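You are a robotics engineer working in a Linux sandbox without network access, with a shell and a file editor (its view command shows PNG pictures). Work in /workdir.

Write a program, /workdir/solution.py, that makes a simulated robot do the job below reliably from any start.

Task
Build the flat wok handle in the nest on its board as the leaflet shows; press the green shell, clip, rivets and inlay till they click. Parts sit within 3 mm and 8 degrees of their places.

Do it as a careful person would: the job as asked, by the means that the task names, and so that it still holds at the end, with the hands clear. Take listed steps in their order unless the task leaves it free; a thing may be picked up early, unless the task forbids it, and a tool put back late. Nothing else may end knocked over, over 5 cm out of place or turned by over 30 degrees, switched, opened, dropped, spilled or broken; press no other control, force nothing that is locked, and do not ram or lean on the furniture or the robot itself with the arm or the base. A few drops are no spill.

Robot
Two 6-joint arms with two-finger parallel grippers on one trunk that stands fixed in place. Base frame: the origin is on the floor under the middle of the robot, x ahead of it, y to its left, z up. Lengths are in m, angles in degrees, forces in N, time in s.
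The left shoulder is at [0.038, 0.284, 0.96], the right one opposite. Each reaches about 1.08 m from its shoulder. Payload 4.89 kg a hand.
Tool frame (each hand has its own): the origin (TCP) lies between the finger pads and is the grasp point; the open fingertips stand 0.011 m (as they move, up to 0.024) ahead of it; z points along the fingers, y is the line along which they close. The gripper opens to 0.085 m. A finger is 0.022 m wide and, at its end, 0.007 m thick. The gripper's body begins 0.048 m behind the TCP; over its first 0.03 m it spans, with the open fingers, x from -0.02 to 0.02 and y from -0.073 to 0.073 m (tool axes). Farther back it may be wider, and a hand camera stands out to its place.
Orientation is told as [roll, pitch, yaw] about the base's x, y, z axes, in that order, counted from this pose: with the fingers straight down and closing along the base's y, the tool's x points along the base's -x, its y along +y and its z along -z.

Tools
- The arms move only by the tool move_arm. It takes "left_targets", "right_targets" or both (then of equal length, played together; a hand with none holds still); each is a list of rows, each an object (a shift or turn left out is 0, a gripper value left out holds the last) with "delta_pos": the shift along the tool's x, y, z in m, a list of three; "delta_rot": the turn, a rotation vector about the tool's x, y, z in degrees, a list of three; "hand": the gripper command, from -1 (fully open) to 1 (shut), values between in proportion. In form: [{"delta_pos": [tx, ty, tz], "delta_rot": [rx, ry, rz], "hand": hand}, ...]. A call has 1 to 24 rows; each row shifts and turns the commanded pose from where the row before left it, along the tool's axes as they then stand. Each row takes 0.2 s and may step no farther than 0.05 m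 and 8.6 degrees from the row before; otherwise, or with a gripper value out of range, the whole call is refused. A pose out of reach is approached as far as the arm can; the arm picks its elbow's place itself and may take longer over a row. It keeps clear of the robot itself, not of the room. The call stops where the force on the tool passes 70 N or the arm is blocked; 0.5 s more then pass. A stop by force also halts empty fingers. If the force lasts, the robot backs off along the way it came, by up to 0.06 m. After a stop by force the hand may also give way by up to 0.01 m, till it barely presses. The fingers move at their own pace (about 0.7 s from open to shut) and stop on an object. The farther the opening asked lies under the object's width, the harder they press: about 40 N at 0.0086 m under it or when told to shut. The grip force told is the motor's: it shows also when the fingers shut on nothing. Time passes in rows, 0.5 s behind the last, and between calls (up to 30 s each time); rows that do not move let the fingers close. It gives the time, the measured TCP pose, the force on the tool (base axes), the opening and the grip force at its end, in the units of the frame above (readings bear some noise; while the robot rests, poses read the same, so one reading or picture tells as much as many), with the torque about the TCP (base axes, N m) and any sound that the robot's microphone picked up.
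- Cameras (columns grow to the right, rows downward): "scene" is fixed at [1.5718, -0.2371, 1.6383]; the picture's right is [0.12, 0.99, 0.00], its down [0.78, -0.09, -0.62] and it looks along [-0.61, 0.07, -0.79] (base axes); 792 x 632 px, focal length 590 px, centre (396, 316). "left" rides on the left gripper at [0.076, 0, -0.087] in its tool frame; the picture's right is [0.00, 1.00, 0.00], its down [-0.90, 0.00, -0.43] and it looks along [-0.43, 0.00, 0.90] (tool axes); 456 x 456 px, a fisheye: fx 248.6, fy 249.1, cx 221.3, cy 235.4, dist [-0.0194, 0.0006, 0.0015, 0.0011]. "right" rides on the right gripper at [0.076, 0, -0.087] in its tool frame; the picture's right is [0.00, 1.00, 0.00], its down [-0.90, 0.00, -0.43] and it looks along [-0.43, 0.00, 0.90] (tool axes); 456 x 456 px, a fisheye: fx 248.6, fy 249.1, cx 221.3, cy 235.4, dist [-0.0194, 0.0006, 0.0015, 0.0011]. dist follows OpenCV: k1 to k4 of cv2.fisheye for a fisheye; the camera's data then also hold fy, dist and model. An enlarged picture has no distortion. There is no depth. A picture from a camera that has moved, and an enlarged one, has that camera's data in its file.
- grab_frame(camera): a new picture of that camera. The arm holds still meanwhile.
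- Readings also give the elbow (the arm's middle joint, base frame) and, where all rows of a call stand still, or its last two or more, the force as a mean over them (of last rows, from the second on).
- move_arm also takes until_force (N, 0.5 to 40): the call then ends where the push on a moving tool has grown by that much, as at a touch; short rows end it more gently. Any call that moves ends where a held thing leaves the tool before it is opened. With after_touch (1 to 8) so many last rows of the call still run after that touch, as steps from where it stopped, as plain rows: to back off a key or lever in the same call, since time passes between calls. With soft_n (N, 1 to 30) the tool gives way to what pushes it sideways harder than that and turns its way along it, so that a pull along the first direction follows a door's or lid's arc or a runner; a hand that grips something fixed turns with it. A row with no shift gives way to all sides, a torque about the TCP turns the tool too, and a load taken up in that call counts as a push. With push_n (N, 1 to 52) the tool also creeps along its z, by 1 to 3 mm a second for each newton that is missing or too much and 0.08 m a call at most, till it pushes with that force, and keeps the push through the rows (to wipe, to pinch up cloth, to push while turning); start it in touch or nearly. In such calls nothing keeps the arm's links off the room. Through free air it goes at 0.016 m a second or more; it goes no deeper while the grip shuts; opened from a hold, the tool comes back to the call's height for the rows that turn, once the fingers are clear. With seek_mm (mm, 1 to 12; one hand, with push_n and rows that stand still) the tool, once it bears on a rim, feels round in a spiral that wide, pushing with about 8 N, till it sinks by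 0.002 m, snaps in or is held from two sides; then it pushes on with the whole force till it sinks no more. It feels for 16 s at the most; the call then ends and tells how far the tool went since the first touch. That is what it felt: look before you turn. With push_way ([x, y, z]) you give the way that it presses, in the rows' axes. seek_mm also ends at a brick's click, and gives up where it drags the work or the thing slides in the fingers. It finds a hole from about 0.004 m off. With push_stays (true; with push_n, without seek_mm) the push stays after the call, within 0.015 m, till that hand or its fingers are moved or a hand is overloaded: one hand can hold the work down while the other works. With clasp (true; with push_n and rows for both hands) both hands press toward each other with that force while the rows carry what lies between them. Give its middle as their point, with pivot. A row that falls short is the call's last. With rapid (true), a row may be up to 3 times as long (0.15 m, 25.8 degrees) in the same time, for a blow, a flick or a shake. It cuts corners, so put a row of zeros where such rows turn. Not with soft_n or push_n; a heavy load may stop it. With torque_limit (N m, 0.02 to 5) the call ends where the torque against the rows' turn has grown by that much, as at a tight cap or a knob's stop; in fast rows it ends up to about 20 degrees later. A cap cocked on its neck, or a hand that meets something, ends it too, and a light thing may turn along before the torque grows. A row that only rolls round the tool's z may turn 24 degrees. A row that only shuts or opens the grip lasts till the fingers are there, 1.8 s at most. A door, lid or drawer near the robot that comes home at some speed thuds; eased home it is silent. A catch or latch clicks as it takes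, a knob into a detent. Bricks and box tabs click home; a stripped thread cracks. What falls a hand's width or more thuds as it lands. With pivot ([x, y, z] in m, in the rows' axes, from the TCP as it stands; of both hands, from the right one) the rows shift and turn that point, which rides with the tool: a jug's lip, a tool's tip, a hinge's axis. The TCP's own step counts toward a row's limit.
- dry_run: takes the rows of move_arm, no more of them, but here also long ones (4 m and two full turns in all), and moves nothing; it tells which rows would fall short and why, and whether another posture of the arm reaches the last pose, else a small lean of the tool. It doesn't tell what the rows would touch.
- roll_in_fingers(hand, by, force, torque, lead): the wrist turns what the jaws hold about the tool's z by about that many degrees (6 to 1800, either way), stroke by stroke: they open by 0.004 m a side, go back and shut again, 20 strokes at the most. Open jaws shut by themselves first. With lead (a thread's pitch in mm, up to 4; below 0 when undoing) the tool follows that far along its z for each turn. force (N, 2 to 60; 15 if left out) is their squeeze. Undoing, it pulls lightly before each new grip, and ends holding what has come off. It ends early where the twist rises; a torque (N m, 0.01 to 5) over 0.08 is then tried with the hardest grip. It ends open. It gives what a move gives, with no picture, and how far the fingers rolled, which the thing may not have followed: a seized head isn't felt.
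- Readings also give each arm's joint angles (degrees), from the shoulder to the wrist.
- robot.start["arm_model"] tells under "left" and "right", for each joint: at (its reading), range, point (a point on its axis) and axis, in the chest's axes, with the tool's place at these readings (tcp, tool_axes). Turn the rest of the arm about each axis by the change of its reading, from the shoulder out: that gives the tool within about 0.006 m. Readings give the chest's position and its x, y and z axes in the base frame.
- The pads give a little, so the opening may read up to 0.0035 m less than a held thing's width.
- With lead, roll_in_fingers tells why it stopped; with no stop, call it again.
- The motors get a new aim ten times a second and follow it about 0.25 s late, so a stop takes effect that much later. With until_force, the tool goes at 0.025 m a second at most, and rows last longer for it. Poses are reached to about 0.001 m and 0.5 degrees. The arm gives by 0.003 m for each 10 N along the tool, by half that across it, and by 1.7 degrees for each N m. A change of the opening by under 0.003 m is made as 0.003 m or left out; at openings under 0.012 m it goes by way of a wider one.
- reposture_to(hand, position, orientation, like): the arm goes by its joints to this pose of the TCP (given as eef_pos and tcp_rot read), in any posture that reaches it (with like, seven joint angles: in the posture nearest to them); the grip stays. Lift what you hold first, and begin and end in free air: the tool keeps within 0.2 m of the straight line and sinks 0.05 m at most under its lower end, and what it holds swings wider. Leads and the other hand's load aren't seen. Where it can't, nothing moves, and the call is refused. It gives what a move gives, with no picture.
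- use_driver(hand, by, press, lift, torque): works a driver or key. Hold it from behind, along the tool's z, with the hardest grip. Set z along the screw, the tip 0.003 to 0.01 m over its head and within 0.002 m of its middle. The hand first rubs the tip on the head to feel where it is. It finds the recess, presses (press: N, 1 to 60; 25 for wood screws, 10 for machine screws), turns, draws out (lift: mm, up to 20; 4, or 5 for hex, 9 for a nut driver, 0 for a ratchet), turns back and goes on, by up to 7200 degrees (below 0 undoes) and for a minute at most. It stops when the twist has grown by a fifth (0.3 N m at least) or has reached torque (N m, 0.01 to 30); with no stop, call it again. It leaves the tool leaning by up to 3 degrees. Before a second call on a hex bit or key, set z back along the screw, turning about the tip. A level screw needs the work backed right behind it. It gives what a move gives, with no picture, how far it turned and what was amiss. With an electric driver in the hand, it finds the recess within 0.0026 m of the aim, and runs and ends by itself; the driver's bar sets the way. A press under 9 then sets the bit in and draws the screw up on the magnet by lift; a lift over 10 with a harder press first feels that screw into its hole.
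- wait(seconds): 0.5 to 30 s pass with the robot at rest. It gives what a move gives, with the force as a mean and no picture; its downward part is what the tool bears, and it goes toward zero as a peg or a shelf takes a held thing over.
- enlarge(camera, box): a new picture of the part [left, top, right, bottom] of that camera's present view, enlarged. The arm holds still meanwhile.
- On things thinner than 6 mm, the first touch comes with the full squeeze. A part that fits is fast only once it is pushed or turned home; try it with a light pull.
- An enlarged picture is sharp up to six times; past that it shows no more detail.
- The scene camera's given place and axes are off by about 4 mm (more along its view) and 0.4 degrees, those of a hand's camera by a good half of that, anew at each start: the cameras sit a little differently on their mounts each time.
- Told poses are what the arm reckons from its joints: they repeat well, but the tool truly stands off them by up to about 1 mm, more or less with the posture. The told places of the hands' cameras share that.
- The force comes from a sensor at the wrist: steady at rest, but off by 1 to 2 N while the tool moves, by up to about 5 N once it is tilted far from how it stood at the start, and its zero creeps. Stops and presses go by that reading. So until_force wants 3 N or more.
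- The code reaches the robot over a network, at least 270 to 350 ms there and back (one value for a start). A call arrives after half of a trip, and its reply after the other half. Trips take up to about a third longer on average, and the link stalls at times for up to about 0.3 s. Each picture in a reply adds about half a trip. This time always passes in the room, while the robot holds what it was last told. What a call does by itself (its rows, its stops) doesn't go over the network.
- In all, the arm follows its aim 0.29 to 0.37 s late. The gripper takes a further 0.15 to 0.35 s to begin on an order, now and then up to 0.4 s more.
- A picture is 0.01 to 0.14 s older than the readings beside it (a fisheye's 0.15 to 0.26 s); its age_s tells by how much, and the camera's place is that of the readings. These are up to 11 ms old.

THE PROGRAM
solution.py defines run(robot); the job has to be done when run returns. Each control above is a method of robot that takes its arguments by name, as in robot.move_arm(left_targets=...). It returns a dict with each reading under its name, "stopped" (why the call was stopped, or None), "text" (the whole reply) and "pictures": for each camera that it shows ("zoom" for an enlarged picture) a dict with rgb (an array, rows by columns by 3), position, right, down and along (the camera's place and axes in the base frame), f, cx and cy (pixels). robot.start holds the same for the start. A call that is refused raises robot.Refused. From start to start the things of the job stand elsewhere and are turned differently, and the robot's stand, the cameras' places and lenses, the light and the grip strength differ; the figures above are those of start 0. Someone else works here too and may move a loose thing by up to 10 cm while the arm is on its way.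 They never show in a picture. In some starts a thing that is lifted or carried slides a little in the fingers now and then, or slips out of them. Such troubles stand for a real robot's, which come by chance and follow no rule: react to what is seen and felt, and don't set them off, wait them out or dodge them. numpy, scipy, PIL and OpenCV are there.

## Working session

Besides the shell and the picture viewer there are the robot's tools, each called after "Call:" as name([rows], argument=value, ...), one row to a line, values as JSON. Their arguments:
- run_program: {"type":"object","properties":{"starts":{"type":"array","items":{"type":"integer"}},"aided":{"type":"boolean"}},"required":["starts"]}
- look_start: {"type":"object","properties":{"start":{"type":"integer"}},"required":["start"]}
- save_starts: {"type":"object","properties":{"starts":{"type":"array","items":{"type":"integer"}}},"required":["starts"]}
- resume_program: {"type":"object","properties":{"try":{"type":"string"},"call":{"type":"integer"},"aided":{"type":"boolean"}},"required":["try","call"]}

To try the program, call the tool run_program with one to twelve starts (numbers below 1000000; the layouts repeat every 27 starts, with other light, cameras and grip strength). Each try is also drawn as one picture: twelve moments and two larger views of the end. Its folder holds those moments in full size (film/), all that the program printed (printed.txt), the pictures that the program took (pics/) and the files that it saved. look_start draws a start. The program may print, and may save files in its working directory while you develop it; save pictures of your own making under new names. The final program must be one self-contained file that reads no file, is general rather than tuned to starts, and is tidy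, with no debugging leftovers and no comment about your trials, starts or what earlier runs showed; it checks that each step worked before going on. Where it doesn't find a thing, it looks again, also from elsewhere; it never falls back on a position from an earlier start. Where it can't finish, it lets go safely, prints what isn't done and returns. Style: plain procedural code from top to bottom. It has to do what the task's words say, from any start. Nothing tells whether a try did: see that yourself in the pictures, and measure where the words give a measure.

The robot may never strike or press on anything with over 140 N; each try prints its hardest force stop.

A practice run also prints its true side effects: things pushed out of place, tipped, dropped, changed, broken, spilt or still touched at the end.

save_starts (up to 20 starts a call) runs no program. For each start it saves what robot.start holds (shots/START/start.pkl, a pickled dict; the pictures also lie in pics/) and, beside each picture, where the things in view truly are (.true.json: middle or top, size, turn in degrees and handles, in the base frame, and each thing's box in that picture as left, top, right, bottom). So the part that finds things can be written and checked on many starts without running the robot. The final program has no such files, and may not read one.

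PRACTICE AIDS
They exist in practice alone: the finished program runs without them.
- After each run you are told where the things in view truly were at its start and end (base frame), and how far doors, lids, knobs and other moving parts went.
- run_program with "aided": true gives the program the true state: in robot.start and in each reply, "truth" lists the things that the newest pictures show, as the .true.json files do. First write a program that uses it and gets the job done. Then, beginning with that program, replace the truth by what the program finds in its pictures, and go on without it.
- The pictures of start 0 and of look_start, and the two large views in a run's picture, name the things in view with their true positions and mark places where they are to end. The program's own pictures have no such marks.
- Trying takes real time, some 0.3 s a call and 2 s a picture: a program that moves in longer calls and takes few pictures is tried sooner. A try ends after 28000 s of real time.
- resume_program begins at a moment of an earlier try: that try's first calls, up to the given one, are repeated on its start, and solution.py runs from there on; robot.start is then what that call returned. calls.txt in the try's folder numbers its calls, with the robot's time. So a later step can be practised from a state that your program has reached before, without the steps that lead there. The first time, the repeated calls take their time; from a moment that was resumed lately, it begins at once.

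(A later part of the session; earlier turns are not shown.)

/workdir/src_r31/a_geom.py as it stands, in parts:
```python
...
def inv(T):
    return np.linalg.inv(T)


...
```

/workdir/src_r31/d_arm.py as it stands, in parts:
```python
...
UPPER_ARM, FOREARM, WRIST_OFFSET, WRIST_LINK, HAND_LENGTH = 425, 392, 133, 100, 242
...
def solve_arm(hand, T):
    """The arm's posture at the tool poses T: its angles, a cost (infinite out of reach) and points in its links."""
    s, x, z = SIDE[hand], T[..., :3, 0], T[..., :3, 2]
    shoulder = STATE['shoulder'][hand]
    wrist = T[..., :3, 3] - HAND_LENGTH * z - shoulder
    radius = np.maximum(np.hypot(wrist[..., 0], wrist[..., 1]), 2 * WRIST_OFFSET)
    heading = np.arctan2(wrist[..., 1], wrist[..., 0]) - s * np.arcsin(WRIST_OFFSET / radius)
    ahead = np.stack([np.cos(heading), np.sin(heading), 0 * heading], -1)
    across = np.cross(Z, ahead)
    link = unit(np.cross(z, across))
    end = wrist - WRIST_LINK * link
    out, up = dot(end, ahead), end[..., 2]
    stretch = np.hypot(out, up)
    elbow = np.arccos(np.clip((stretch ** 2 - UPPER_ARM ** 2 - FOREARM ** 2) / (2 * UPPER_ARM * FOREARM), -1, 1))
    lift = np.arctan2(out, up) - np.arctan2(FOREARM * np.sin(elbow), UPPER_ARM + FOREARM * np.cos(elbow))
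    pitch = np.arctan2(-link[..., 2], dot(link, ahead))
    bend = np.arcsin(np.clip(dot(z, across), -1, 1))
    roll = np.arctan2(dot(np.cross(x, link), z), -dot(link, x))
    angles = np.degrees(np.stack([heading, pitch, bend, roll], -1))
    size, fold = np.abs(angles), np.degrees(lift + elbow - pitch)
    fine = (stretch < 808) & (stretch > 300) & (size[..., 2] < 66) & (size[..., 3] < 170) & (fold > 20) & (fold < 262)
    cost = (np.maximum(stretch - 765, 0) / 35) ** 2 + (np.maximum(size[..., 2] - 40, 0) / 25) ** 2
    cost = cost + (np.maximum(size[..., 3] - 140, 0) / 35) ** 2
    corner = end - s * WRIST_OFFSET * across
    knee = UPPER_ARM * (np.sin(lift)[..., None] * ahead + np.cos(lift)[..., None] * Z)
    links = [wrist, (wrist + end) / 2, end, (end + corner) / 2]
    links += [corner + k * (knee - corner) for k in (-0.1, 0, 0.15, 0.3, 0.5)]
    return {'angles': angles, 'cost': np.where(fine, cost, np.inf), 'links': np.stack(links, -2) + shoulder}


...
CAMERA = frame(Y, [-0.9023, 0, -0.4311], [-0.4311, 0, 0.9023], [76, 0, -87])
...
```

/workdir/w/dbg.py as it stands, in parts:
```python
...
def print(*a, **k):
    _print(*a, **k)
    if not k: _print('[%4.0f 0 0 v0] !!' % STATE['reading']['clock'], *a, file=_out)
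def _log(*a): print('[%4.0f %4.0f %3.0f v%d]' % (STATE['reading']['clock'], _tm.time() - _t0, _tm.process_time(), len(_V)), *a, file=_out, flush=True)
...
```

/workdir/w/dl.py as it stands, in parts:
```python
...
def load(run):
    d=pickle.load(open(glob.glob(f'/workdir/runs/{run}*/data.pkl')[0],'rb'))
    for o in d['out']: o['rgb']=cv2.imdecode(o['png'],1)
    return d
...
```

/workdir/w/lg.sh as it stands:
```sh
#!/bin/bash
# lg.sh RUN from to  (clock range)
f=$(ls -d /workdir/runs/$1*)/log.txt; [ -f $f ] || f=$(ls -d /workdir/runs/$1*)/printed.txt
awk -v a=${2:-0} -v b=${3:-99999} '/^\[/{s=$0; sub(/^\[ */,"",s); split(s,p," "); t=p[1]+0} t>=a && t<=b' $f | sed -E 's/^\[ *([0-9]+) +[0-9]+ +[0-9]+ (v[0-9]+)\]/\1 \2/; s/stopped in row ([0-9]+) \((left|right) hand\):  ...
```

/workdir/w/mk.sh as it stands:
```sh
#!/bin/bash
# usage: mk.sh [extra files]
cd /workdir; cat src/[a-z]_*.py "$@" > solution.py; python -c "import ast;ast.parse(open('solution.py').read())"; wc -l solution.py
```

```bash
cd /workdir; cat > w/t42.py <<'E'
import pickle,glob,numpy as np
exec(''.join(open(f).read() for f in sorted(glob.glob('src/[a-z]_*.py'))))
sh={'left':np.array([38,284,960]),'right':np.array([38,-284,960])}
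for d in sorted(glob.glob('runs/031_*')+glob.glob('runs/023_*')):
    D=pickle.load(open(d+'/dbg.pkl','rb'))
    r=[]
    for i,v in enumerate(D['V']):
        T=v['told']@inv(CAMERA); w=T[:3,3]-HAND_LENGTH*T[:3,2]-sh[v['camera']]
        r.append((round(np.hypot(*w[:2])),i,v['by']))
    print(d,sorted(r)[:3])
E
python w/t42.py; W=200 w/lg.sh 031_start335 | grep -n "DROP\|rivet" | head -40
```

```text
runs/023_start301 [(542, 151, 'bench_views'), (542, 152, 'bench_views'), (542, 154, 'bench_views')]
runs/023_start302 [(528, 33, 'pick_up'), (572, 31, 'close_views'), (642, 95, 'bring')]
runs/023_start303 [(467, 33, 'pick_up'), (581, 5, 'calibrate'), (597, 31, 'close_views')]
runs/023_start304 [(667, 5, 'calibrate'), (668, 112, 'pick_up'), (669, 100, 'bring')]
runs/023_start305 [(511, 32, 'close_views'), (514, 201, 'close_views'), (517, 199, 'close_views')]
runs/023_start306 [(627, 66, 'close_views'), (636, 68, 'pick_up'), (670, 67, 'close_views')]
runs/023_start307 [(552, 57, 'close_views'), (580, 5, 'calibrate'), (609, 75, 'close_views')]
runs/023_start308 [(548, 32, 'close_views'), (570, 41, 'close_views'), (573, 153, 'close_views')]
runs/023_start309 [(434, 68, 'close_views'), (524, 69, 'close_views'), (531, 5, 'calibrate')]
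runs/031_start328 [(541, 40, 'bench_views'), (566, 165, 'bring'), (567, 166, 'line_up')]
runs/031_start329 [(310, 346, 'bench_views'), (310, 347, 'bench_views'), (311, 284, 'bench_views')]
runs/031_start330 [(468, 33, 'pick_up'), (569, 34, 'bench_views'), (581, 5, 'calibrate')]
runs/031_start331 [(656, 164, 'bench_views'), (667, 142, 'bench_views'), (669, 152, 'line_up')]
runs/031_start332 [(271, 374, 'bench_views'), (271, 375, 'bench_views'), (273, 236, 'bench_views')]
runs/031_start333 [(539, 31, 'close_views'), (551, 32, 'close_views'), (634, 33, 'pick_up')]
runs/031_start334 [(278, 276, 'close_views'), (280, 186, 'close_views'), (281, 459, 'close_views')]
runs/031_start335 [(547, 37, 'close_views'), (566, 46, 'close_views'), (580, 33, 'close_views')]
runs/031_start336 [(331, 149, 'close_views'), (333, 699, 'close_views'), (334, 499, 'close_views')]
5:68 v22 survey {'lower': '(125.0 -45.0 0)', 'inlay': '(-175.3 -70.0 11.4)', 'green': '(176.6 85.8 0.1)', 'liner': '(-0.7 98.9 9.6)', 'rivet 1': '(-248.2 88.7 6.4)', 'rivet 2': '(-60.2 -99.5 6.4)', 'whi
10:121 v25 DROP tang 4 6
59:284 v59 DROP liner 16 18
96:438 v97 DROP green 6 24
131:610 v117 DROP clip 1 21
160:737 v140 confirm rivet 1 True 0.63 (-262.3 113.1 -2.5) tilt 64
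161:737 v140 confirm rivet 1 True 0.64 (-262.3 113.1 -2.5) tilt 64
162:737 v140 plan rivet 1 16 0 right cost 0.2 w 12+7.0/7.0 lean 1>3 grip (2.4 0 21.2)
165:762 v141 DROP rivet 1 4 23
166:765 v0 !! The first rivet: it slipped out of the fingers.
167:780 v145 confirm rivet 1 True 0.70 (-237.2 86.3 5.4) tilt 67
168:780 v145 plan rivet 1 24 0 right cost 3.9 w 12+7.0/4.5 lean 7>60 grip (-10.5 0 23.4)
178:814 v152 confirm rivet 1 True 0.50 misfit (0.6 1.6 1.1)(-0.6 0 1.6)
182:828 v152 press rivet 1 True
185:834 v156 confirm rivet 1 True 0.49 misfit (0.7 0.5 1.7)(-0.7 -0.1 0.5)
186:834 v156 DONE rivet 1
187:842 v158 confirm rivet 2 True 0.67 (-60.6 -99.8 6.5) tilt 94
188:842 v158 plan rivet 2 16 0 right cost 1.8 w 12+7.0/7.0 lean 19>7 grip (-6.2 0 21.7)
194:883 v162 confirm rivet 2 True 0.67 (-10.3 -4.1 5.3) tilt 67
195:883 v162 plan rivet 2 24 0 right cost 4.0 w 12+7.0/7.0 lean 7>60 grip (-10.5 0 23.4)
198:898 v163 DROP rivet 2 18 24
199:904 v0 !! The second rivet: it slipped out of the fingers.
202:939 v181 HEAP rivet 2 [('(60.2 -47.5 35.3)', '154', '0.00'), ('(58.5 -45.8 32.0)', '58', '0.00'), ('(61.7 -46.1 32.9)', '54', '0.00')]
203:939 v181 confirm rivet 2 False 0.28 misfit (0.3 0 0)(0.3 -0.1 0)
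204:954 v183 HEAP rivet 2 [('(60.3 -47.4 33.4)', '74', '0.04'), ('(59.3 -46.3 33.4)', '74', '0.02'), ('(59.1 -46.3 32.7)', '68', '0.01')]
205:970 v185 HEAP rivet 2 [('(35.5 -36.2 29.4)', '82', '0.21'), ('(35.6 -36.8 29.4)', '81', '0.20'), ('(35.1 -38.0 27.2)', '138', '0.18')]
208:986 v189 HEAP rivet 2 [('(33.3 -54.6 33.7)', '103', '0.20'), ('(33.3 -54.7 33.7)', '102', '0.20'), ('(33.4 -54.6 33.7)', '103', '0.20')]
209:986 v189 confirm rivet 2 False 0.20 misfit (53.7 6.7 81.6)(-52.3 8.7 6.1)
210:1055 v219 confirm rivet 2 True 0.47 (116.1 197.6 -2.6) tilt 94
211:1055 v0 !! The second rivet: there is no way to grip it.
214:1123 v237 confirm rivet 2 True 0.49 (116.0 197.7 -2.6) tilt 94
215:1123 v0 !! The second rivet: there is no way to grip it.
216:1138 v239 confirm rivet 2 True 0.49 (115.8 197.6 -2.5) tilt 94
217:1138 v0 !! The second rivet: there is no way to grip it.
220:1183 v257 confirm rivet 2 True 0.47 (116.0 197.5 -2.6) tilt 94
221:1183 v0 !! The second rivet: there is no way to grip it.
222:1213 v259 confirm rivet 2 True 0.47 (116.6 197.2 -2.5) tilt 94
223:1213 v0 !! The second rivet: there is no way to grip it.
226:1259 v277 confirm rivet 2 True 0.48 (116.1 197.6 -2.6) tilt 94
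227:1259 v0 !! The second rivet: there is no way to grip it.
```

View /workdir/runs/031_start335/film.png

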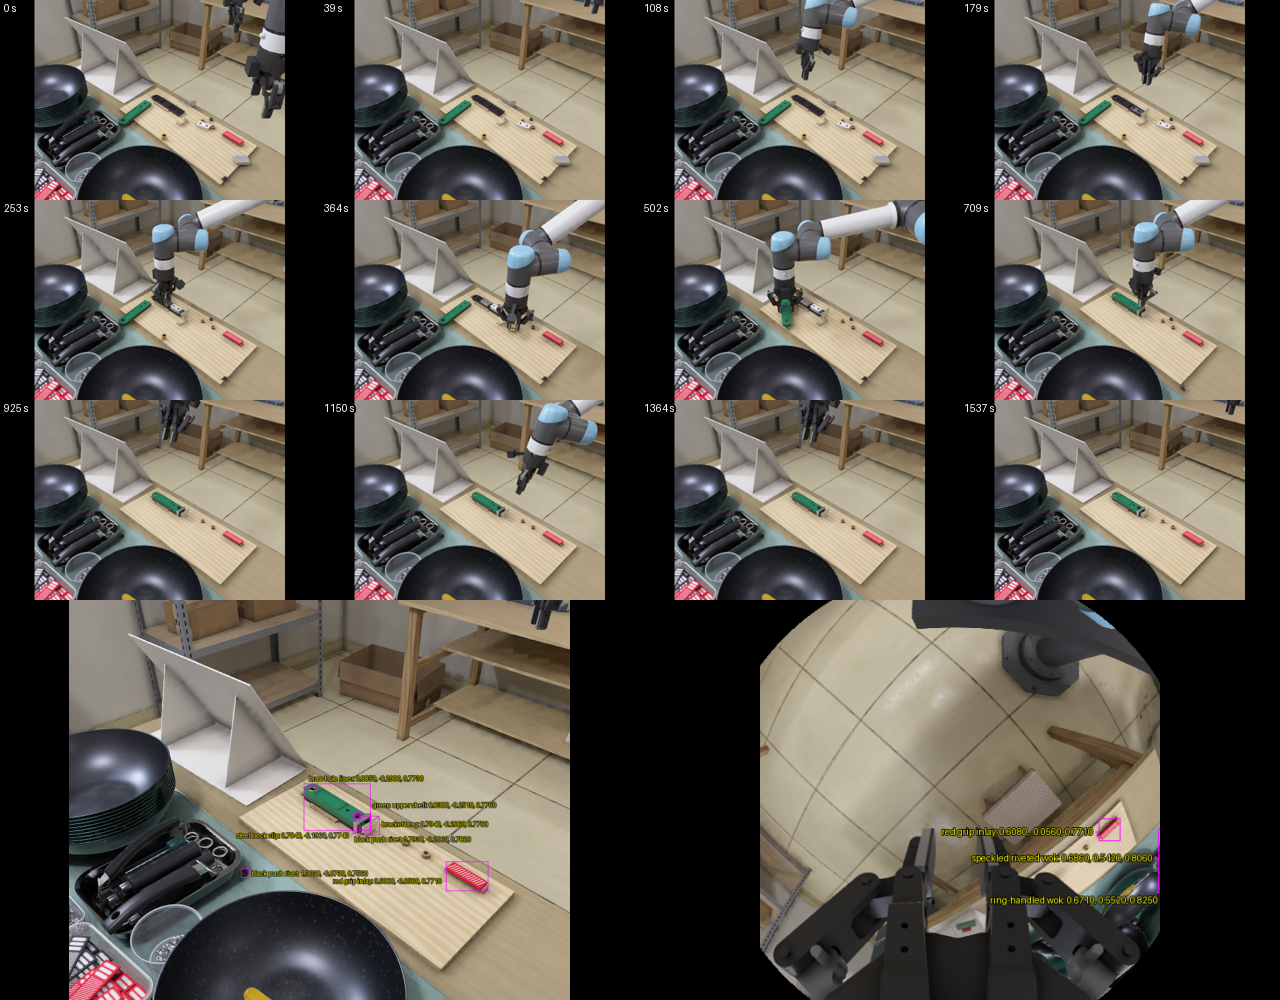

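```bash
cd /workdir; python - <<'E'
p='src/d_arm.py'; s=open(p).read()
old="""    fine = (stretch < 808) & (stretch > 300) & (size[..., 2] < 66) & (size[..., 3] < 170) & (fold > 20) & (fold < 262)
"""
new="""    fine = (stretch < 808) & (stretch > 300) & (radius > 300) & (fold > 20) & (fold < 262)
    fine &= (size[..., 2] < 66) & (size[..., 3] < 170)
"""
assert old in s; open(p,'w').write(s.replace(old,new))
E
awk 'length>120' src/*.py; w/mk.sh; python -m pyflakes solution.py 2>&1 | head; python - <<'E'
import ast,re
s=open('/workdir/solution.py').read(); t=ast.parse(s)
names=[]
for n in t.body:
    if isinstance(n,(ast.FunctionDef,ast.ClassDef)): names.append(n.name)
    elif isinstance(n,ast.Assign):
        for x in ast.walk(n.targets[0]):
            if isinstance(x,ast.Name): names.append(x.id)
    elif isinstance(n,(ast.Import,ast.ImportFrom)):
        names+=[a.asname or a.name for a in n.names]
print([n for n in names if len(re.findall(r'\b'+n+r'\b',s))<2])
E
cat w/mock.py | head -60
```

```text
2046 solution.py
python3.13: No module named pyflakes
['run']
# a robot that moves as told and shows plain wood: exercises the search paths
exec(open('/workdir/w/show.py').read().split("if __name__")[0])
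class Mock:
    class Refused(Exception): pass
    def __init__(s):
        s.start=R0.start; s.r={k:v for k,v in s.start.items() if k!='pictures'}; s.r.update(stopped=None,text=''); s.n=0
    def T(s,h):
        T=shift(*1000*np.array(s.r[h+'_eef_pos'])); T[:3,:3]=Rotation.from_euler('xyz',s.r[h+'_tcp_rot'],degrees=True).as_matrix(); return T@DOWN
    def move_arm(s,left_targets=None,right_targets=None,**o):
        h='left' if left_targets else 'right'; T=s.T(h); s.n+=1
        assert 1<=len(left_targets or right_targets)<=24
        for row in left_targets or right_targets:
            p,r=np.array(row.get('delta_pos',[0,0,0])),np.array(row.get('delta_rot',[0,0,0]))
            assert np.linalg.norm(p)<=.05 and np.linalg.norm(r)<=8.6
            T=T@from_twist(np.r_[1000*p,np.radians(r)])
            if 'hand' in row: s.r[h+'_width']=(1-row['hand'])/2*.0852
        s.r=dict(s.r); s.r[h+'_eef_pos']=(T[:3,3]/1000).tolist(); s.r[h+'_tcp_rot']=Rotation.from_matrix((T@DOWN)[:3,:3]).as_euler('xyz',degrees=True).tolist()
        return s.r
    def enlarge(s,camera,box):
        C=s.T(camera)@CAMERA; s.n+=1
        rgb=np.uint8(np.clip(np.random.default_rng(s.n).normal([195,177,142],2,(456,456,3)),0,255))
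        rgb[200:215,200:215]=30; rgb[100:130,300:340]=(190,40,50); rgb[300:330,100:140]=235
        return dict(s.r,pictures={'zoom':{'rgb':rgb,'position':C[:3,3]/1000,'right':C[:3,0],'down':C[:3,1],'along':C[:3,2],'f':500,'cx':228,'cy':228}})
if __name__=='__main__':
    _look=look_from
    def look_from(hand,target,toward,distance,**o):
        _look(hand,target,toward,distance,**o)
        if distance==430: e=(STATE['aim'][hand]@CAMERA)[:3,3]; print('  ',hand,on_board(target)[:2].round(),(on_board(e)-on_board(target)).round(),end='')
    for xy in ((873,-216),):
        begin(Mock()); park('left'); set_board(shift(*xy,759)@turn(Z,-45)); STATE['poses']['rivet 1']=STATE['board']@shift(-80,0,6)@turn(Y,94)
        t=time.time()
        try: locate('rivet 1'); print('found?')
        except Trouble as e: print('\n',xy,e,round(time.time()-t))
    begin(Mock()); set_board(shift(803,-145,759)@turn(Z,-45)); park('left')
    for n in ("inlay",):
        STATE['poses'][n]=STATE['board']@shift(-80,0,6)
        try: fit_part(n)
        except Trouble as e: print(e)
```

```bash
cd /workdir; for r in 013 014 015 016 017 018 019 023; do for d in runs/${r}_*; do [ -f $d/log.txt ] && grep -H "!!" $d/log.txt | sed -E 's/runs\///; s/\/log.txt:\[ */ /; s/ 0 0 v0\] !!//' ; done; done | head -70
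```

```text
015_start58 629 The second rivet: it does not go into its place.
015_start58 703 The second rivet: it does not go into its place.
015_start58 1093 Stopped: the red grip inlay could not be fitted. Not done: red grip inlay.
015_start59 174 The white heat block: the right hand was stopped on its way.
015_start74 570 The second rivet: it is no longer where it was seen.
015_start74 590 The second rivet: it is no longer where it was seen.
015_start79 108 The bracket tang: it is no longer where it was seen.
016_start93 291 The green upper shell: it is no longer where it was seen.
016_start93 462 The green upper shell: it does not go into its place.
016_start95 146 The white heat block: it is no longer where it was seen.
016_start97 456 The first rivet: the fingers did not get hold of it.
016_start98 598 The second rivet: the fingers did not get hold of it.
017_start107 761 The second rivet: it was not found.
017_start107 823 The second rivet: it was not found.
017_start107 897 The second rivet: it was not found.
017_start107 959 The second rivet: it was not found.
017_start107 1032 The second rivet: it was not found.
017_start107 1092 The second rivet: it was not found.
017_start107 1165 The second rivet: it was not found.
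017_start107 1171 Stopped: the second rivet could not be fitted. Not done: second rivet, red grip inlay.
017_start118 148 The white heat block: it is no longer where it was seen.
017_start118 665 The first rivet: it was not found.
017_start118 742 The first rivet: it was not found.
017_start118 829 The first rivet: it was not found.
017_start118 924 The first rivet: it was not found.
017_start118 1022 The first rivet: it was not found.
017_start118 1080 The first rivet: it was not found.
017_start118 1167 The first rivet: it was not found.
017_start118 1177 Stopped: the first rivet could not be fitted. Not done: first rivet, second rivet, red grip inlay.
017_start202 229 The balance block: the right hand was stopped on its way.
017_start202 446 The steel neck clip: the right hand was stopped on its way.
017_start202 478 The steel neck clip: the right hand was stopped on its way.
017_start202 543 The steel neck clip: the right hand was stopped on its way.
018_start107 167 The white heat block: dropped on purpose.
018_start107 262 The balance block: dropped on purpose.
018_start107 368 The brass hole liner: dropped on purpose.
018_start107 580 The steel neck clip: dropped on purpose.
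018_start118 158 The white heat block: dropped on purpose.
018_start118 201 The white heat block: there is no way to grip it.
018_start216 172 The white heat block: dropped on purpose.
018_start216 262 The balance block: dropped on purpose.
018_start216 358 The brass hole liner: dropped on purpose.
018_start216 590 The steel neck clip: dropped on purpose.
018_start216 863 The second rivet: it slipped out of the fingers.
018_start216 899 The second rivet: dropped on purpose.
018_start217 177 The white heat block: dropped on purpose.
018_start217 218 The white heat block: there is no way to grip it.
018_start219 444 The steel neck clip: dropped on purpose.
018_start222 267 The brass hole liner: dropped on purpose.
018_start222 683 The second rivet: it is no longer where it was seen.
018_start223 350 The balance block: it does not go into its place.
018_start223 576 The brass hole liner: dropped on purpose.
018_start223 660 The brass hole liner: it slipped out of the fingers.
018_start223 1154 The second rivet: dropped on purpose.
018_start223 1269 The red grip inlay: dropped on purpose.
018_start224 168 The white heat block: dropped on purpose.
018_start224 252 The balance block: dropped on purpose.
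018_start224 329 The brass hole liner: dropped on purpose.
018_start224 781 The second rivet: dropped on purpose.
019_start118 249 The brass hole liner: dropped on purpose.
019_start217 177 The white heat block: dropped on purpose.
019_start217 308 The brass hole liner: dropped on purpose.
019_start217 501 The steel neck clip: dropped on purpose.
019_start217 705 The first rivet: dropped on purpose.
019_start217 923 The red grip inlay: dropped on purpose.
019_start223 170 The white heat block: dropped on purpose.
019_start223 282 The balance block: it is no longer where it was seen.
019_start223 366 The brass hole liner: dropped on purpose.
019_start223 683 The steel neck clip: dropped on purpose.
019_start223 949 The red grip inlay: dropped on purpose.
```

```bash
cd /workdir; timeout 400 python -u w/mock.py 2>&1 | cut -c1-400 | tail -20; w/mk.sh w/dbg.py; grep -n "DROPS =" solution.py
```

```text
   right [-81.  -0.] [-151. -102.  390.]   right [-81.  -0.] [  96. -104.  406.]   right [-25.   7.] [-151. -102.  390.]   right [-25.   7.] [  96. -104.  406.]   right [-25.   7.] [-107.  -29.  415.]   right [-25.   7.] [  26. -206.  377.]   right [-245.   55.] [-151. -102.  390.]   right [-245.   55.] [  96. -104.  406.]   right [150.  55.] [-208.  -56.  372.]   right [150.  55.] [ -26. -206.  3
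 (873, -216) it was not found 43
   right [-80.  -0.] [-151. -102.  390.]   right [-80.  -0.] [106. -88. 407.]   right [-25.   8.] [-151. -102.  390.]   right [-25.   8.] [  96. -104.  406.]   right [-25.   8.] [-107.  -29.  415.]   right [-25.   8.] [  26. -206.  377.]   left [-245.   55.] [-151. -102.  390.]   left [-245.   55.] [106. -88. 407.]   right [150.  55.] [-91. -57. 416.]   right [150.  55.] [  26. -206.  377.]   left
   right [-80.  -0.] [-151. -102.  390.]   right [-80.  -0.] [106. -88. 407.]   right [-25.   8.] [-151. -102.  390.]   right [-25.   8.] [  96. -104.  406.]   right [-25.   8.] [-107.  -29.  415.]   right [-25.   8.] [  26. -206.  377.]   left [-245.   55.] [-151. -102.  390.]   left [-245.   55.] [106. -88. 407.]   right [150.  55.] [-91. -57. 416.]   right [150.  55.] [  26. -206.  377.]   left
   right [-25.   8.] [-151. -102.  390.]   right [-25.   8.] [  96. -104.  406.]   right [-80.  -0.] [-151. -102.  390.]   right [-80.  -0.] [106. -88. 407.]   right [-25.   8.] [-151. -102.  390.]   right [-25.   8.] [  96. -104.  406.]   right [-25.   8.] [-107.  -29.  415.]   right [-25.   8.] [  26. -206.  377.]
2127 solution.py
2110:_send, _rng, _dropped, DROPS = send, np.random.default_rng(), [], 0
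```

Call:
run_program(starts=[1000,1001,1002,1003,1004,1005,1006,1007,1008,1009,1010,1011])

```text
start 1000: the program ran to its end; ended at 733 s after 371 calls; force stops 0; side effects: none; picture: runs/034_start1000/film.png
truly, at the start (base frame, m): bracket tang middle [0.706, 0.171, 0.772], turned -20.0 degrees; white heat block middle [0.6, 0.202, 0.762], turned 1.0 degrees; balance block middle [0.805, 0.1, 0.766], turned -39.0 degrees; brass hole liner middle [0.943, 0.0, 0.769], turned 104.0 degrees; green upper shell middle [0.931, -0.088, 0.767], turned 130.0 degrees; steel neck clip middle [0.754, 0.071, 0.764], turned 107.0 degrees; black push rivet middle [0.704, 0.042, 0.765], turned -23.0 degrees; black push rivet middle [0.548, 0.09, 0.765], turned 82.0 degrees; red grip inlay middle [0.608, 0.085, 0.771], turned -45.0 degrees; wok handle middle [0.708, 0.482, 0.759], turned -39.0 degrees; handle parts board middle [0.781, 0.011, 0.759], turned -45.0 degrees; black lower shell middle [0.838, -0.11, 0.766], turned -45.0 degrees
truly, at the end (base frame, m): bracket tang middle [0.793, -0.065, 0.776], turned -44.0 degrees; white heat block middle [0.802, -0.073, 0.772], turned -44.0 degrees; balance block middle [0.844, -0.113, 0.77], turned -45.0 degrees; brass hole liner middle [0.885, -0.155, 0.773], turned 1.0 degrees; green upper shell middle [0.838, -0.109, 0.776], turned -45.0 degrees; steel neck clip middle [0.784, -0.055, 0.774], turned -45.0 degrees; black push rivet middle [0.793, -0.064, 0.782], turned 132.0 degrees; black push rivet middle [0.811, -0.082, 0.782], turned -159.0 degrees; red grip inlay middle [0.848, -0.118, 0.786], turned -45.0 degrees; wok handle middle [0.708, 0.482, 0.759], turned -39.0 degrees
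truly, parts that move: tie rod end cap slides from 0 (shut) to 80 (open) mm: -0 at the start, -0 to -0 on the way, -0 at the end
done 9

start 1001: the program ran to its end; ended at 863 s after 410 calls; force stops 0; side effects: none; picture: runs/034_start1001/film.png
truly, at the start (base frame, m): bracket tang middle [0.817, -0.022, 0.772], turned 84.0 degrees; white heat block middle [0.61, 0.125, 0.765], turned 176.0 degrees; balance block middle [0.612, -0.06, 0.762], turned -37.0 degrees; brass hole liner middle [0.634, 0.029, 0.769], turned 91.0 degrees; green upper shell middle [0.926, -0.119, 0.767], turned -48.0 degrees; steel neck clip middle [0.687, 0.113, 0.764], turned -126.0 degrees; black push rivet middle [0.603, 0.202, 0.755], turned 176.0 degrees; red grip inlay middle [0.573, 0.049, 0.771], turned -45.0 degrees; wok handle middle [0.673, 0.447, 0.759], turned -39.0 degrees; speckled wok middle [0.876, 0.308, 0.794], turned -29.0 degrees; screwdriver middle [0.859, 0.332, 0.773], turned 51.0 degrees; handle parts board middle [0.746, -0.025, 0.759], turned -45.0 degrees; black lower shell middle [0.803, -0.145, 0.766], turned -45.0 degrees
truly, at the end (base frame, m): bracket tang middle [0.758, -0.101, 0.776], turned -44.0 degrees; white heat block middle [0.767, -0.109, 0.772], turned 136.0 degrees; balance block middle [0.807, -0.151, 0.77], turned -45.0 degrees; brass hole liner middle [0.849, -0.193, 0.773], turned 40.0 degrees; green upper shell middle [0.803, -0.145, 0.776], turned -45.0 degrees; steel neck clip middle [0.748, -0.091, 0.774], turned -45.0 degrees; black push rivet middle [0.776, -0.119, 0.782], turned -178.0 degrees; black push rivet middle [0.757, -0.1, 0.782], turned 133.0 degrees; red grip inlay middle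 [0.812, -0.155, 0.786], turned -45.0 degrees; wok handle middle [0.673, 0.447, 0.759], turned -39.0 degrees; ring-handled wok middle [0.636, 0.658, 0.825], turned -23.0 degrees; speckled riveted wok middle [0.651, 0.648, 0.806], turned -21.0 degrees
truly, parts that move: tie rod end cap slides from 0 (shut) to 80 (open) mm: -0 at the start, -0 to -0 on the way, -0 at the end
The balance block: it slipped out of the fingers.
done 9

start 1002: the program ran to its end; ended at 726 s after 352 calls; force stops 0; side effects: none; picture: runs/034_start1002/film.png
truly, at the start (base frame, m): bracket tang middle [0.785, 0.099, 0.772], turned -45.0 degrees; white heat block middle [0.699, 0.159, 0.765], turned 96.0 degrees; balance block middle [0.646, -0.016, 0.765], turned 176.0 degrees; brass hole liner middle [0.66, 0.085, 0.769], turned 9.0 degrees; green upper shell middle [0.912, -0.035, 0.767], turned -45.0 degrees; steel neck clip middle [0.639, 0.14, 0.764], turned -144.0 degrees; black push rivet middle [0.718, -0.101, 0.755], turned 143.0 degrees; black push rivet middle [0.834, 0.069, 0.765], turned 123.0 degrees; red grip inlay middle [0.608, 0.085, 0.771], turned -45.0 degrees; wok handle middle [0.708, 0.482, 0.759], turned -39.0 degrees; speckled wok middle [0.911, 0.343, 0.794], turned -29.0 degrees; screwdriver middle [0.894, 0.367, 0.773], turned 51.0 degrees; ring-handled wok middle [0.671, 0.693, 0.825], turned -23.0 degrees; speckled riveted wok middle [0.687, 0.683, 0.806], turned -21.0 degrees
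truly, at the end (base frame, m): bracket tang middle [0.793, -0.064, 0.776], turned -45.0 degrees; white heat block middle [0.802, -0.073, 0.772], turned -45.0 degrees; balance block middle [0.842, -0.115, 0.77], turned 135.0 degrees; brass hole liner middle [0.885, -0.156, 0.773], turned -85.0 degrees; green upper shell middle [0.838, -0.109, 0.776], turned -45.0 degrees; steel neck clip middle [0.784, -0.054, 0.774], turned -45.0 degrees; black push rivet middle [0.793, -0.064, 0.782], turned -177.0 degrees; black push rivet middle [0.811, -0.082, 0.782], turned 120.0 degrees; red grip inlay middle [0.847, -0.118, 0.786], turned -45.0 degrees; wok handle middle [0.708, 0.482, 0.759], turned -39.0 degrees
truly, parts that move: tie rod end cap slides from 0 (shut) to 80 (open) mm: -0 at the start, -0 to -0 on the way, -0 at the end
done 9

start 1003: the program ran to its end; ended at 686 s after 352 calls; force stops 0; side effects: none; picture: runs/034_start1003/film.png
truly, at the start (base frame, m): bracket tang middle [0.75, 0.063, 0.772], turned -45.0 degrees; white heat block middle [0.626, -0.049, 0.765], turned 71.0 degrees; balance block middle [0.92, -0.025, 0.763], turned 3.0 degrees; brass hole liner middle [0.738, 0.135, 0.769], turned -86.0 degrees; green upper shell middle [0.877, -0.071, 0.767], turned -45.0 degrees; steel neck clip middle [0.588, 0.098, 0.764], turned 78.0 degrees; black push rivet middle [0.702, 0.103, 0.765], turned -142.0 degrees; black push rivet middle [0.499, 0.165, 0.755], turned -94.0 degrees; red grip inlay middle [0.573, 0.049, 0.771], turned -45.0 degrees; black lower shell middle [0.803, -0.145, 0.766], turned -45.0 degrees; handle parts board middle [0.746, -0.025, 0.759], turned -45.0 degrees; wok handle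 middle [0.673, 0.447, 0.759], turned -39.0 degrees
truly, at the end (base frame, m): bracket tang middle [0.758, -0.101, 0.776], turned -44.0 degrees; white heat block middle [0.767, -0.11, 0.772], turned -44.0 degrees; brass hole liner middle [0.85, -0.191, 0.773], turned -117.0 degrees; green upper shell middle [0.803, -0.145, 0.776], turned -45.0 degrees; steel neck clip middle [0.748, -0.091, 0.774], turned -45.0 degrees; black push rivet middle [0.776, -0.118, 0.782], turned -163.0 degrees; black push rivet middle [0.757, -0.1, 0.782], turned -59.0 degrees; red grip inlay middle [0.812, -0.154, 0.786], turned 135.0 degrees; wok handle middle [0.673, 0.447, 0.759], turned -39.0 degrees; ring-handled wok middle [0.636, 0.658, 0.825], turned -23.0 degrees; speckled riveted wok middle [0.651, 0.648, 0.806], turned -21.0 degrees
truly, parts that move: tie rod end cap slides from 0 (shut) to 80 (open) mm: -0 at the start, -0 to -0 on the way, -0 at the end
done 9

start 1004: the program ran to its end; ended at 758 s after 387 calls; force stops 0; side effects: none; picture: runs/034_start1004/film.png
truly, at the start (base frame, m): bracket tang middle [0.72, -0.001, 0.772], turned 31.0 degrees; white heat block middle [0.559, 0.019, 0.761], turned -113.0 degrees; balance block middle [0.617, 0.063, 0.765], turned 162.0 degrees; brass hole liner middle [0.907, -0.075, 0.769], turned -46.0 degrees; green upper shell middle [0.993, -0.209, 0.767], turned 125.0 degrees; steel neck clip middle [0.834, -0.079, 0.764], turned -77.0 degrees; black push rivet middle [0.896, -0.045, 0.765], turned 46.0 degrees; black push rivet middle [0.737, -0.142, 0.765], turned 82.0 degrees; red grip inlay middle [0.643, -0.021, 0.771], turned -45.0 degrees; wok handle middle [0.744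, 0.376, 0.759], turned -39.0 degrees; black lower shell middle [0.873, -0.216, 0.766], turned -45.0 degrees; speckled wok middle [0.947, 0.237, 0.794], turned -29.0 degrees; ring-handled wok middle [0.706, 0.587, 0.825], turned -23.0 degrees; speckled riveted wok middle [0.722, 0.577, 0.806], turned -21.0 degrees; screwdriver middle [0.929, 0.261, 0.773], turned 51.0 degrees; handle parts board middle [0.817, -0.095, 0.759], turned -45.0 degrees
truly, at the end (base frame, m): bracket tang middle [0.828, -0.172, 0.776], turned -44.0 degrees; white heat block middle [0.837, -0.181, 0.772], turned 136.0 degrees; balance block middle [0.878, -0.221, 0.77], turned 135.0 degrees; brass hole liner middle [0.92, -0.262, 0.773], turned -151.0 degrees; green upper shell middle [0.873, -0.216, 0.776], turned -45.0 degrees; steel neck clip middle [0.819, -0.162, 0.774], turned -45.0 degrees; black push rivet middle [0.828, -0.171, 0.782], turned 100.0 degrees; black push rivet middle [0.846, -0.189, 0.782], turned -108.0 degrees; red grip inlay middle [0.882, -0.225, 0.786], turned -45.0 degrees
truly, parts that move: tie rod end cap slides from 0 (shut) to 80 (open) mm: -0 at the start, -0 to -0 on the way, -0 at the end
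done 9

start 1005: the program ran to its end; ended at 747 s after 370 calls; force stops 0; side effects: none; picture: runs/034_start1005/film.png
truly, at the start (base frame, m): bracket tang middle [0.789, 0.092, 0.772], turned 53.0 degrees; white heat block middle [0.485, 0.143, 0.761], turned -72.0 degrees; balance block middle [0.701, -0.047, 0.766], turned 117.0 degrees; brass hole liner middle [0.705, 0.19, 0.769], turned 27.0 degrees; green upper shell middle [0.877, 0.0, 0.767], turned -45.0 degrees; steel neck clip middle [0.626, 0.246, 0.764], turned 39.0 degrees; black push rivet middle [0.672, 0.247, 0.765], turned -14.0 degrees; black push rivet middle [0.873, 0.062, 0.765], turned 78.0 degrees; red grip inlay middle [0.573, 0.12, 0.771], turned -45.0 degrees; wok handle middle [0.673, 0.518, 0.759], turned -39.0 degrees; black lower shell middle [0.803, -0.074, 0.766], turned -45.0 degrees; handle parts board middle [0.746, 0.046, 0.759], turned -45.0 degrees
truly, at the end (base frame, m): bracket tang middle [0.757, -0.029, 0.776], turned -45.0 degrees; white heat block middle [0.766, -0.038, 0.772], turned 135.0 degrees; balance block middle [0.807, -0.078, 0.77], turned -46.0 degrees; brass hole liner middle [0.849, -0.12, 0.773], turned -110.0 degrees; green upper shell middle [0.802, -0.074, 0.776], turned -45.0 degrees; steel neck clip middle [0.748, -0.02, 0.774], turned -45.0 degrees; black push rivet middle [0.757, -0.029, 0.782], turned -41.0 degrees; black push rivet middle [0.775, -0.047, 0.782], turned 159.0 degrees; red grip inlay middle [0.811, -0.083, 0.786], turned 135.0 degrees; wok handle middle [0.673, 0.518, 0.759], turned -39.0 degrees
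truly, parts that move: tie rod end cap slides from 0 (shut) to 80 (open) mm: -0 at the start, -0 to -0 on the way, -0 at the end
done 9

start 1006: the program ran to its end; ended at 774 s after 377 calls; force stops 0; side effects: none; picture: runs/034_start1006/film.png
truly, at the start (base frame, m): bracket tang middle [0.79, 0.008, 0.772], turned -56.0 degrees; white heat block middle [0.72, 0.201, 0.765], turned -59.0 degrees; balance block middle [0.654, 0.181, 0.762], turned -135.0 degrees; brass hole liner middle [0.871, -0.06, 0.769], turned -17.0 degrees; green upper shell middle [0.948, -0.07, 0.767], turned -45.0 degrees; steel neck clip middle [0.884, 0.043, 0.764], turned 8.0 degrees; black push rivet middle [0.762, -0.036, 0.765], turned 125.0 degrees; black push rivet middle [0.689, 0.064, 0.765], turned 88.0 degrees; red grip inlay middle [0.643, 0.05, 0.771], turned -45.0 degrees; wok handle middle [0.744, 0.447, 0.759], turned -39.0 degrees; handle parts board middle [0.817, -0.024, 0.759], turned -45.0 degrees
truly, at the end (base frame, m): bracket tang middle [0.829, -0.101, 0.776], turned -43.0 degrees; white heat block middle [0.838, -0.11, 0.772], turned 136.0 degrees; balance block middle [0.879, -0.15, 0.77], turned 135.0 degrees; brass hole liner middle [0.921, -0.192, 0.773], turned -44.0 degrees; green upper shell middle [0.874, -0.146, 0.776], turned -45.0 degrees; steel neck clip middle [0.819, -0.091, 0.774], turned -44.0 degrees; black push rivet middle [0.847, -0.119, 0.782], turned 160.0 degrees; black push rivet middle [0.829, -0.1, 0.782], turned 162.0 degrees; red grip inlay middle [0.883, -0.155, 0.786], turned -45.0 degrees
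truly, parts that move: tie rod end cap slides from 0 (shut) to 80 (open) mm: -0 at the start, -0 to -0 on the way, -0 at the end
done 9

start 1007: the program ran to its end; ended at 717 s after 374 calls; force stops 0; side effects: none; picture: runs/034_start1007/film.png
truly, at the start (base frame, m): bracket tang middle [0.715, 0.074, 0.772], turned 139.0 degrees; white heat block middle [0.677, -0.103, 0.765], turned -2.0 degrees; balance block middle [0.643, 0.054, 0.766], turned -120.0 degrees; brass hole liner middle [0.784, -0.039, 0.769], turned 70.0 degrees; green upper shell middle [0.877, -0.071, 0.767], turned -45.0 degrees; steel neck clip middle [0.902, -0.168, 0.764], turned 55.0 degrees; black push rivet middle [0.506, 0.115, 0.755], turned 116.0 degrees; black push rivet middle [0.683, 0.037, 0.765], turned 146.0 degrees; red grip inlay middle [0.573, 0.049, 0.771], turned -45.0 degrees; screw middle [0.736, 0.367, 0.818], turned 61.0 degrees; screw middle [0.753, 0.397, 0.818], turned 60.0 degrees; wok handle middle [0.673, 0.447, 0.759], turned -39.0 degrees; speckled wok middle [0.876, 0.308, 0.794], turned -29.0 degrees; ring-handled wok middle [0.636, 0.658, 0.825], turned -23.0 degrees; screwdriver middle [0.859, 0.332, 0.773], turned 51.0 degrees; speckled riveted wok middle [0.651, 0.648, 0.806], turned -21.0 degrees
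truly, at the end (base frame, m): bracket tang middle [0.757, -0.101, 0.776], turned -45.0 degrees; white heat block middle [0.766, -0.11, 0.772], turned -45.0 degrees; balance block middle [0.807, -0.15, 0.77], turned 135.0 degrees; brass hole liner middle [0.85, -0.192, 0.773], turned 18.0 degrees; green upper shell middle [0.803, -0.146, 0.776], turned -44.0 degrees; steel neck clip middle [0.748, -0.092, 0.774], turned -45.0 degrees; black push rivet middle [0.775, -0.119, 0.782], turned -173.0 degrees; black push rivet middle [0.757, -0.101, 0.782], turned -99.0 degrees; red grip inlay middle [0.812, -0.155, 0.786], turned -44.0 degrees; wok handle middle [0.673, 0.447, 0.759], turned -39.0 degrees; ring-handled wok middle [0.636, 0.658, 0.825], turned -23.0 degrees; speckled riveted wok middle [0.651, 0.648, 0.806], turned -21.0 degrees; screw middle [0.736, 0.367, 0.818], turned 61.0 degrees; screw middle [0.753, 0.397, 0.818], turned 60.0 degrees
truly, parts that move: tie rod end cap slides from 0 (shut) to 80 (open) mm: -0 at the start, -0 to -0 on the way, -0 at the end
done 9

start 1008: the program ran to its end; ended at 977 s after 454 calls; force stops 0; side effects: none; picture: runs/034_start1008/film.png
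truly, at the start (base frame, m): bracket tang middle [0.78, 0.075, 0.772], turned 145.0 degrees; white heat block middle [0.605, 0.057, 0.762], turned 48.0 degrees; balance block middle [0.846, -0.065, 0.766], turned -172.0 degrees; brass hole liner middle [0.728, 0.022, 0.769], turned 141.0 degrees; green upper shell middle [0.969, -0.13, 0.767], turned -61.0 degrees; steel neck clip middle [0.714, 0.12, 0.764], turned 7.0 degrees; black push rivet middle [0.663, 0.092, 0.765], turned 120.0 degrees; black push rivet middle [0.78, -0.107, 0.765], turned -174.0 degrees; red grip inlay middle [0.679, 0.014, 0.771], turned -45.0 degrees; nut middle [0.806, 0.355, 0.752], turned 59.0 degrees; wok handle middle [0.779, 0.412, 0.759], turned -39.0 degrees; black lower shell middle [0.909, -0.18, 0.766], turned -45.0 degrees; handle parts board middle [0.852, -0.06, 0.759], turned -45.0 degrees; nut middle [0.883, 0.308, 0.753], turned -58.0 degrees
truly, at the end (base frame, m): bracket tang middle [0.863, -0.14, 0.776], turned -45.0 degrees; white heat block middle [0.872, -0.149, 0.772], turned -45.0 degrees; brass hole liner middle [0.955, -0.232, 0.773], turned -151.0 degrees; green upper shell middle [0.908, -0.185, 0.776], turned -45.0 degrees; steel neck clip middle [0.854, -0.13, 0.774], turned 135.0 degrees; black push rivet middle [0.882, -0.158, 0.782], turned -172.0 degrees; black push rivet middle [0.863, -0.14, 0.782], turned 135.0 degrees; red grip inlay middle [0.917, -0.194, 0.786], turned -45.0 degrees
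truly, parts that move: tie rod end cap slides from 0 (shut) to 80 (open) mm: -0 at the start, -0 to -0 on the way, -0 at the end
The second rivet: it does not go into its place.
done 9

start 1009: the program ran to its end; ended at 746 s after 386 calls; force stops 0; side effects: none; picture: runs/034_start1009/film.png
truly, at the start (base frame, m): bracket tang middle [0.643, -0.007, 0.772], turned -57.0 degrees; white heat block middle [0.688, 0.162, 0.765], turned -134.0 degrees; balance block middle [0.64, 0.221, 0.766], turned 34.0 degrees; brass hole liner middle [0.585, 0.031, 0.76], turned -165.0 degrees; green upper shell middle [0.825, 0.054, 0.767], turned -28.0 degrees; steel neck clip middle [0.541, 0.185, 0.764], turned 110.0 degrees; black push rivet middle [0.683, 0.241, 0.765], turned 113.0 degrees; black push rivet middle [0.709, 0.019, 0.765], turned -104.0 degrees; red grip inlay middle [0.573, 0.12, 0.771], turned -45.0 degrees; screw middle [0.736, 0.438, 0.818], turned 61.0 degrees; black lower shell middle [0.803, -0.074, 0.766], turned -45.0 degrees; wok handle middle [0.673, 0.518, 0.759], turned -39.0 degrees; handle parts board middle [0.746, 0.046, 0.759], turned -45.0 degrees; ring-handled wok middle [0.636, 0.729, 0.825], turned -23.0 degrees; speckled riveted wok middle [0.651, 0.718, 0.806], turned -21.0 degrees; speckled wok middle [0.876, 0.378, 0.794], turned -29.0 degrees
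truly, at the end (base frame, m): bracket tang middle [0.757, -0.03, 0.776], turned -45.0 degrees; white heat block middle [0.766, -0.038, 0.772], turned 136.0 degrees; balance block middle [0.808, -0.08, 0.77], turned -45.0 degrees; brass hole liner middle [0.85, -0.12, 0.773], turned 97.0 degrees; green upper shell middle [0.803, -0.074, 0.776], turned -45.0 degrees; steel neck clip middle [0.748, -0.02, 0.774], turned -45.0 degrees; black push rivet middle [0.776, -0.048, 0.782], turned 65.0 degrees; black push rivet middle [0.757, -0.03, 0.782], turned -22.0 degrees; red grip inlay middle [0.812, -0.084, 0.786], turned -44.0 degrees; wok handle middle [0.673, 0.518, 0.759], turned -39.0 degrees
truly, parts that move: tie rod end cap slides from 0 (shut) to 80 (open) mm: -0 at the start, -0 to -0 on the way, -0 at the end
The second rivet: it slipped out of the fingers.
done 9

start 1010: the program ran to its end; ended at 926 s after 455 calls; force stops 0; side effects: none; picture: runs/034_start1010/film.png
truly, at the start (base frame, m): bracket tang middle [0.757, -0.279, 0.767], turned -45.0 degrees; white heat block middle [0.703, -0.124, 0.765], turned -30.0 degrees; balance block middle [0.6, 0.038, 0.766], turned 1.0 degrees; brass hole liner middle [0.851, -0.06, 0.769], turned -178.0 degrees; green upper shell middle [0.967, -0.195, 0.767], turned 53.0 degrees; steel neck clip middle [0.781, -0.146, 0.764], turned 131.0 degrees; black push rivet middle [0.668, -0.158, 0.765], turned -127.0 degrees; black push rivet middle [0.669, 0.108, 0.765], turned 132.0 degrees; red grip inlay middle [0.608, -0.057, 0.771], turned -45.0 degrees; screw middle [0.771, 0.261, 0.818], turned 61.0 degrees; screw middle [0.785, 0.273, 0.806], turned 70.0 degrees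; screw middle [0.788, 0.291, 0.818], turned 60.0 degrees; wok handle middle [0.708, 0.341, 0.759], turned -39.0 degrees; black lower shell middle [0.838, -0.251, 0.766], turned -45.0 degrees; handle parts board middle [0.781, -0.131, 0.759], turned -45.0 degrees; speckled wok middle [0.911, 0.202, 0.794], turned -29.0 degrees
truly, at the end (base frame, m): bracket tang middle [0.793, -0.208, 0.776], turned -45.0 degrees; white heat block middle [0.802, -0.217, 0.772], turned -45.0 degrees; balance block middle [0.844, -0.257, 0.77], turned -45.0 degrees; brass hole liner middle [0.885, -0.298, 0.773], turned 106.0 degrees; green upper shell middle [0.838, -0.252, 0.776], turned -44.0 degrees; steel neck clip middle [0.783, -0.198, 0.774], turned 135.0 degrees; black push rivet middle [0.793, -0.207, 0.782], turned -28.0 degrees; black push rivet middle [0.811, -0.225, 0.782], turned -62.0 degrees; red grip inlay middle [0.848, -0.261, 0.786], turned 135.0 degrees; ring-handled wok middle [0.671, 0.552, 0.825], turned -23.0 degrees; speckled riveted wok middle [0.687, 0.542, 0.806], turned -21.0 degrees; wok handle middle [0.708, 0.341, 0.759], turned -39.0 degrees
truly, parts that move: tie rod end cap slides from 0 (shut) to 80 (open) mm: -0 at the start, -0 to -0 on the way, -0 at the end
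The steel neck clip: the fingers did not get hold of it.
done 9

start 1011: the program ran to its end; ended at 723 s after 366 calls; force stops 0; side effects: none; picture: runs/034_start1011/film.png
truly, at the start (base frame, m): bracket tang middle [0.603, -0.076, 0.772], turned -127.0 degrees; white heat block middle [0.554, 0.077, 0.765], turned -122.0 degrees; balance block middle [0.514, 0.161, 0.766], turned -67.0 degrees; brass hole liner middle [0.594, 0.181, 0.769], turned -172.0 degrees; green upper shell middle [0.813, -0.101, 0.767], turned -32.0 degrees; steel neck clip middle [0.447, 0.03, 0.76], turned -135.0 degrees; black push rivet middle [0.634, -0.119, 0.765], turned -42.0 degrees; black push rivet middle [0.706, -0.001, 0.765], turned 55.0 degrees; red grip inlay middle [0.502, 0.05, 0.771], turned -45.0 degrees; black lower shell middle [0.732, -0.145, 0.766], turned -45.0 degrees; wok handle middle [0.602, 0.447, 0.759], turned -39.0 degrees; handle parts board middle [0.675, -0.024, 0.759], turned -45.0 degrees; speckled wok middle [0.805, 0.308, 0.794], turned -29.0 degrees; flat handle leaflet middle [1.019, -0.364, 0.883], turned -44.0 degrees; screwdriver middle [0.788, 0.332, 0.773], turned 51.0 degrees; patterned rag middle [0.886, 0.148, 0.752], its own corners [[0.848, 0.091, 0.755], [0.827, 0.12, 0.753], [0.921, 0.202, 0.753], [0.943, 0.173, 0.755]], 41% lying open
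truly, at the end (base frame, m): bracket tang middle [0.688, -0.1, 0.776], turned -44.0 degrees; white heat block middle [0.697, -0.109, 0.772], turned 136.0 degrees; balance block middle [0.738, -0.15, 0.77], turned 135.0 degrees; brass hole liner middle [0.78, -0.191, 0.773], turned 28.0 degrees; green upper shell middle [0.733, -0.145, 0.776], turned -45.0 degrees; steel neck clip middle [0.679, -0.09, 0.774], turned -45.0 degrees; black push rivet middle [0.688, -0.1, 0.782], turned -17.0 degrees; black push rivet middle [0.706, -0.118, 0.782], turned 55.0 degrees; red grip inlay middle [0.742, -0.154, 0.786], turned -45.0 degrees; wok handle middle [0.602, 0.447, 0.759], turned -39.0 degrees; ring-handled wok middle [0.565, 0.658, 0.825], turned -23.0 degrees; speckled riveted wok middle [0.58, 0.648, 0.806], turned -21.0 degrees
truly, parts that move: tie rod end cap slides from 0 (shut) to 80 (open) mm: -0 at the start, -0 to -0 on the way, -0 at the end
The brass hole liner: it is no longer where it was seen.
done 9
```

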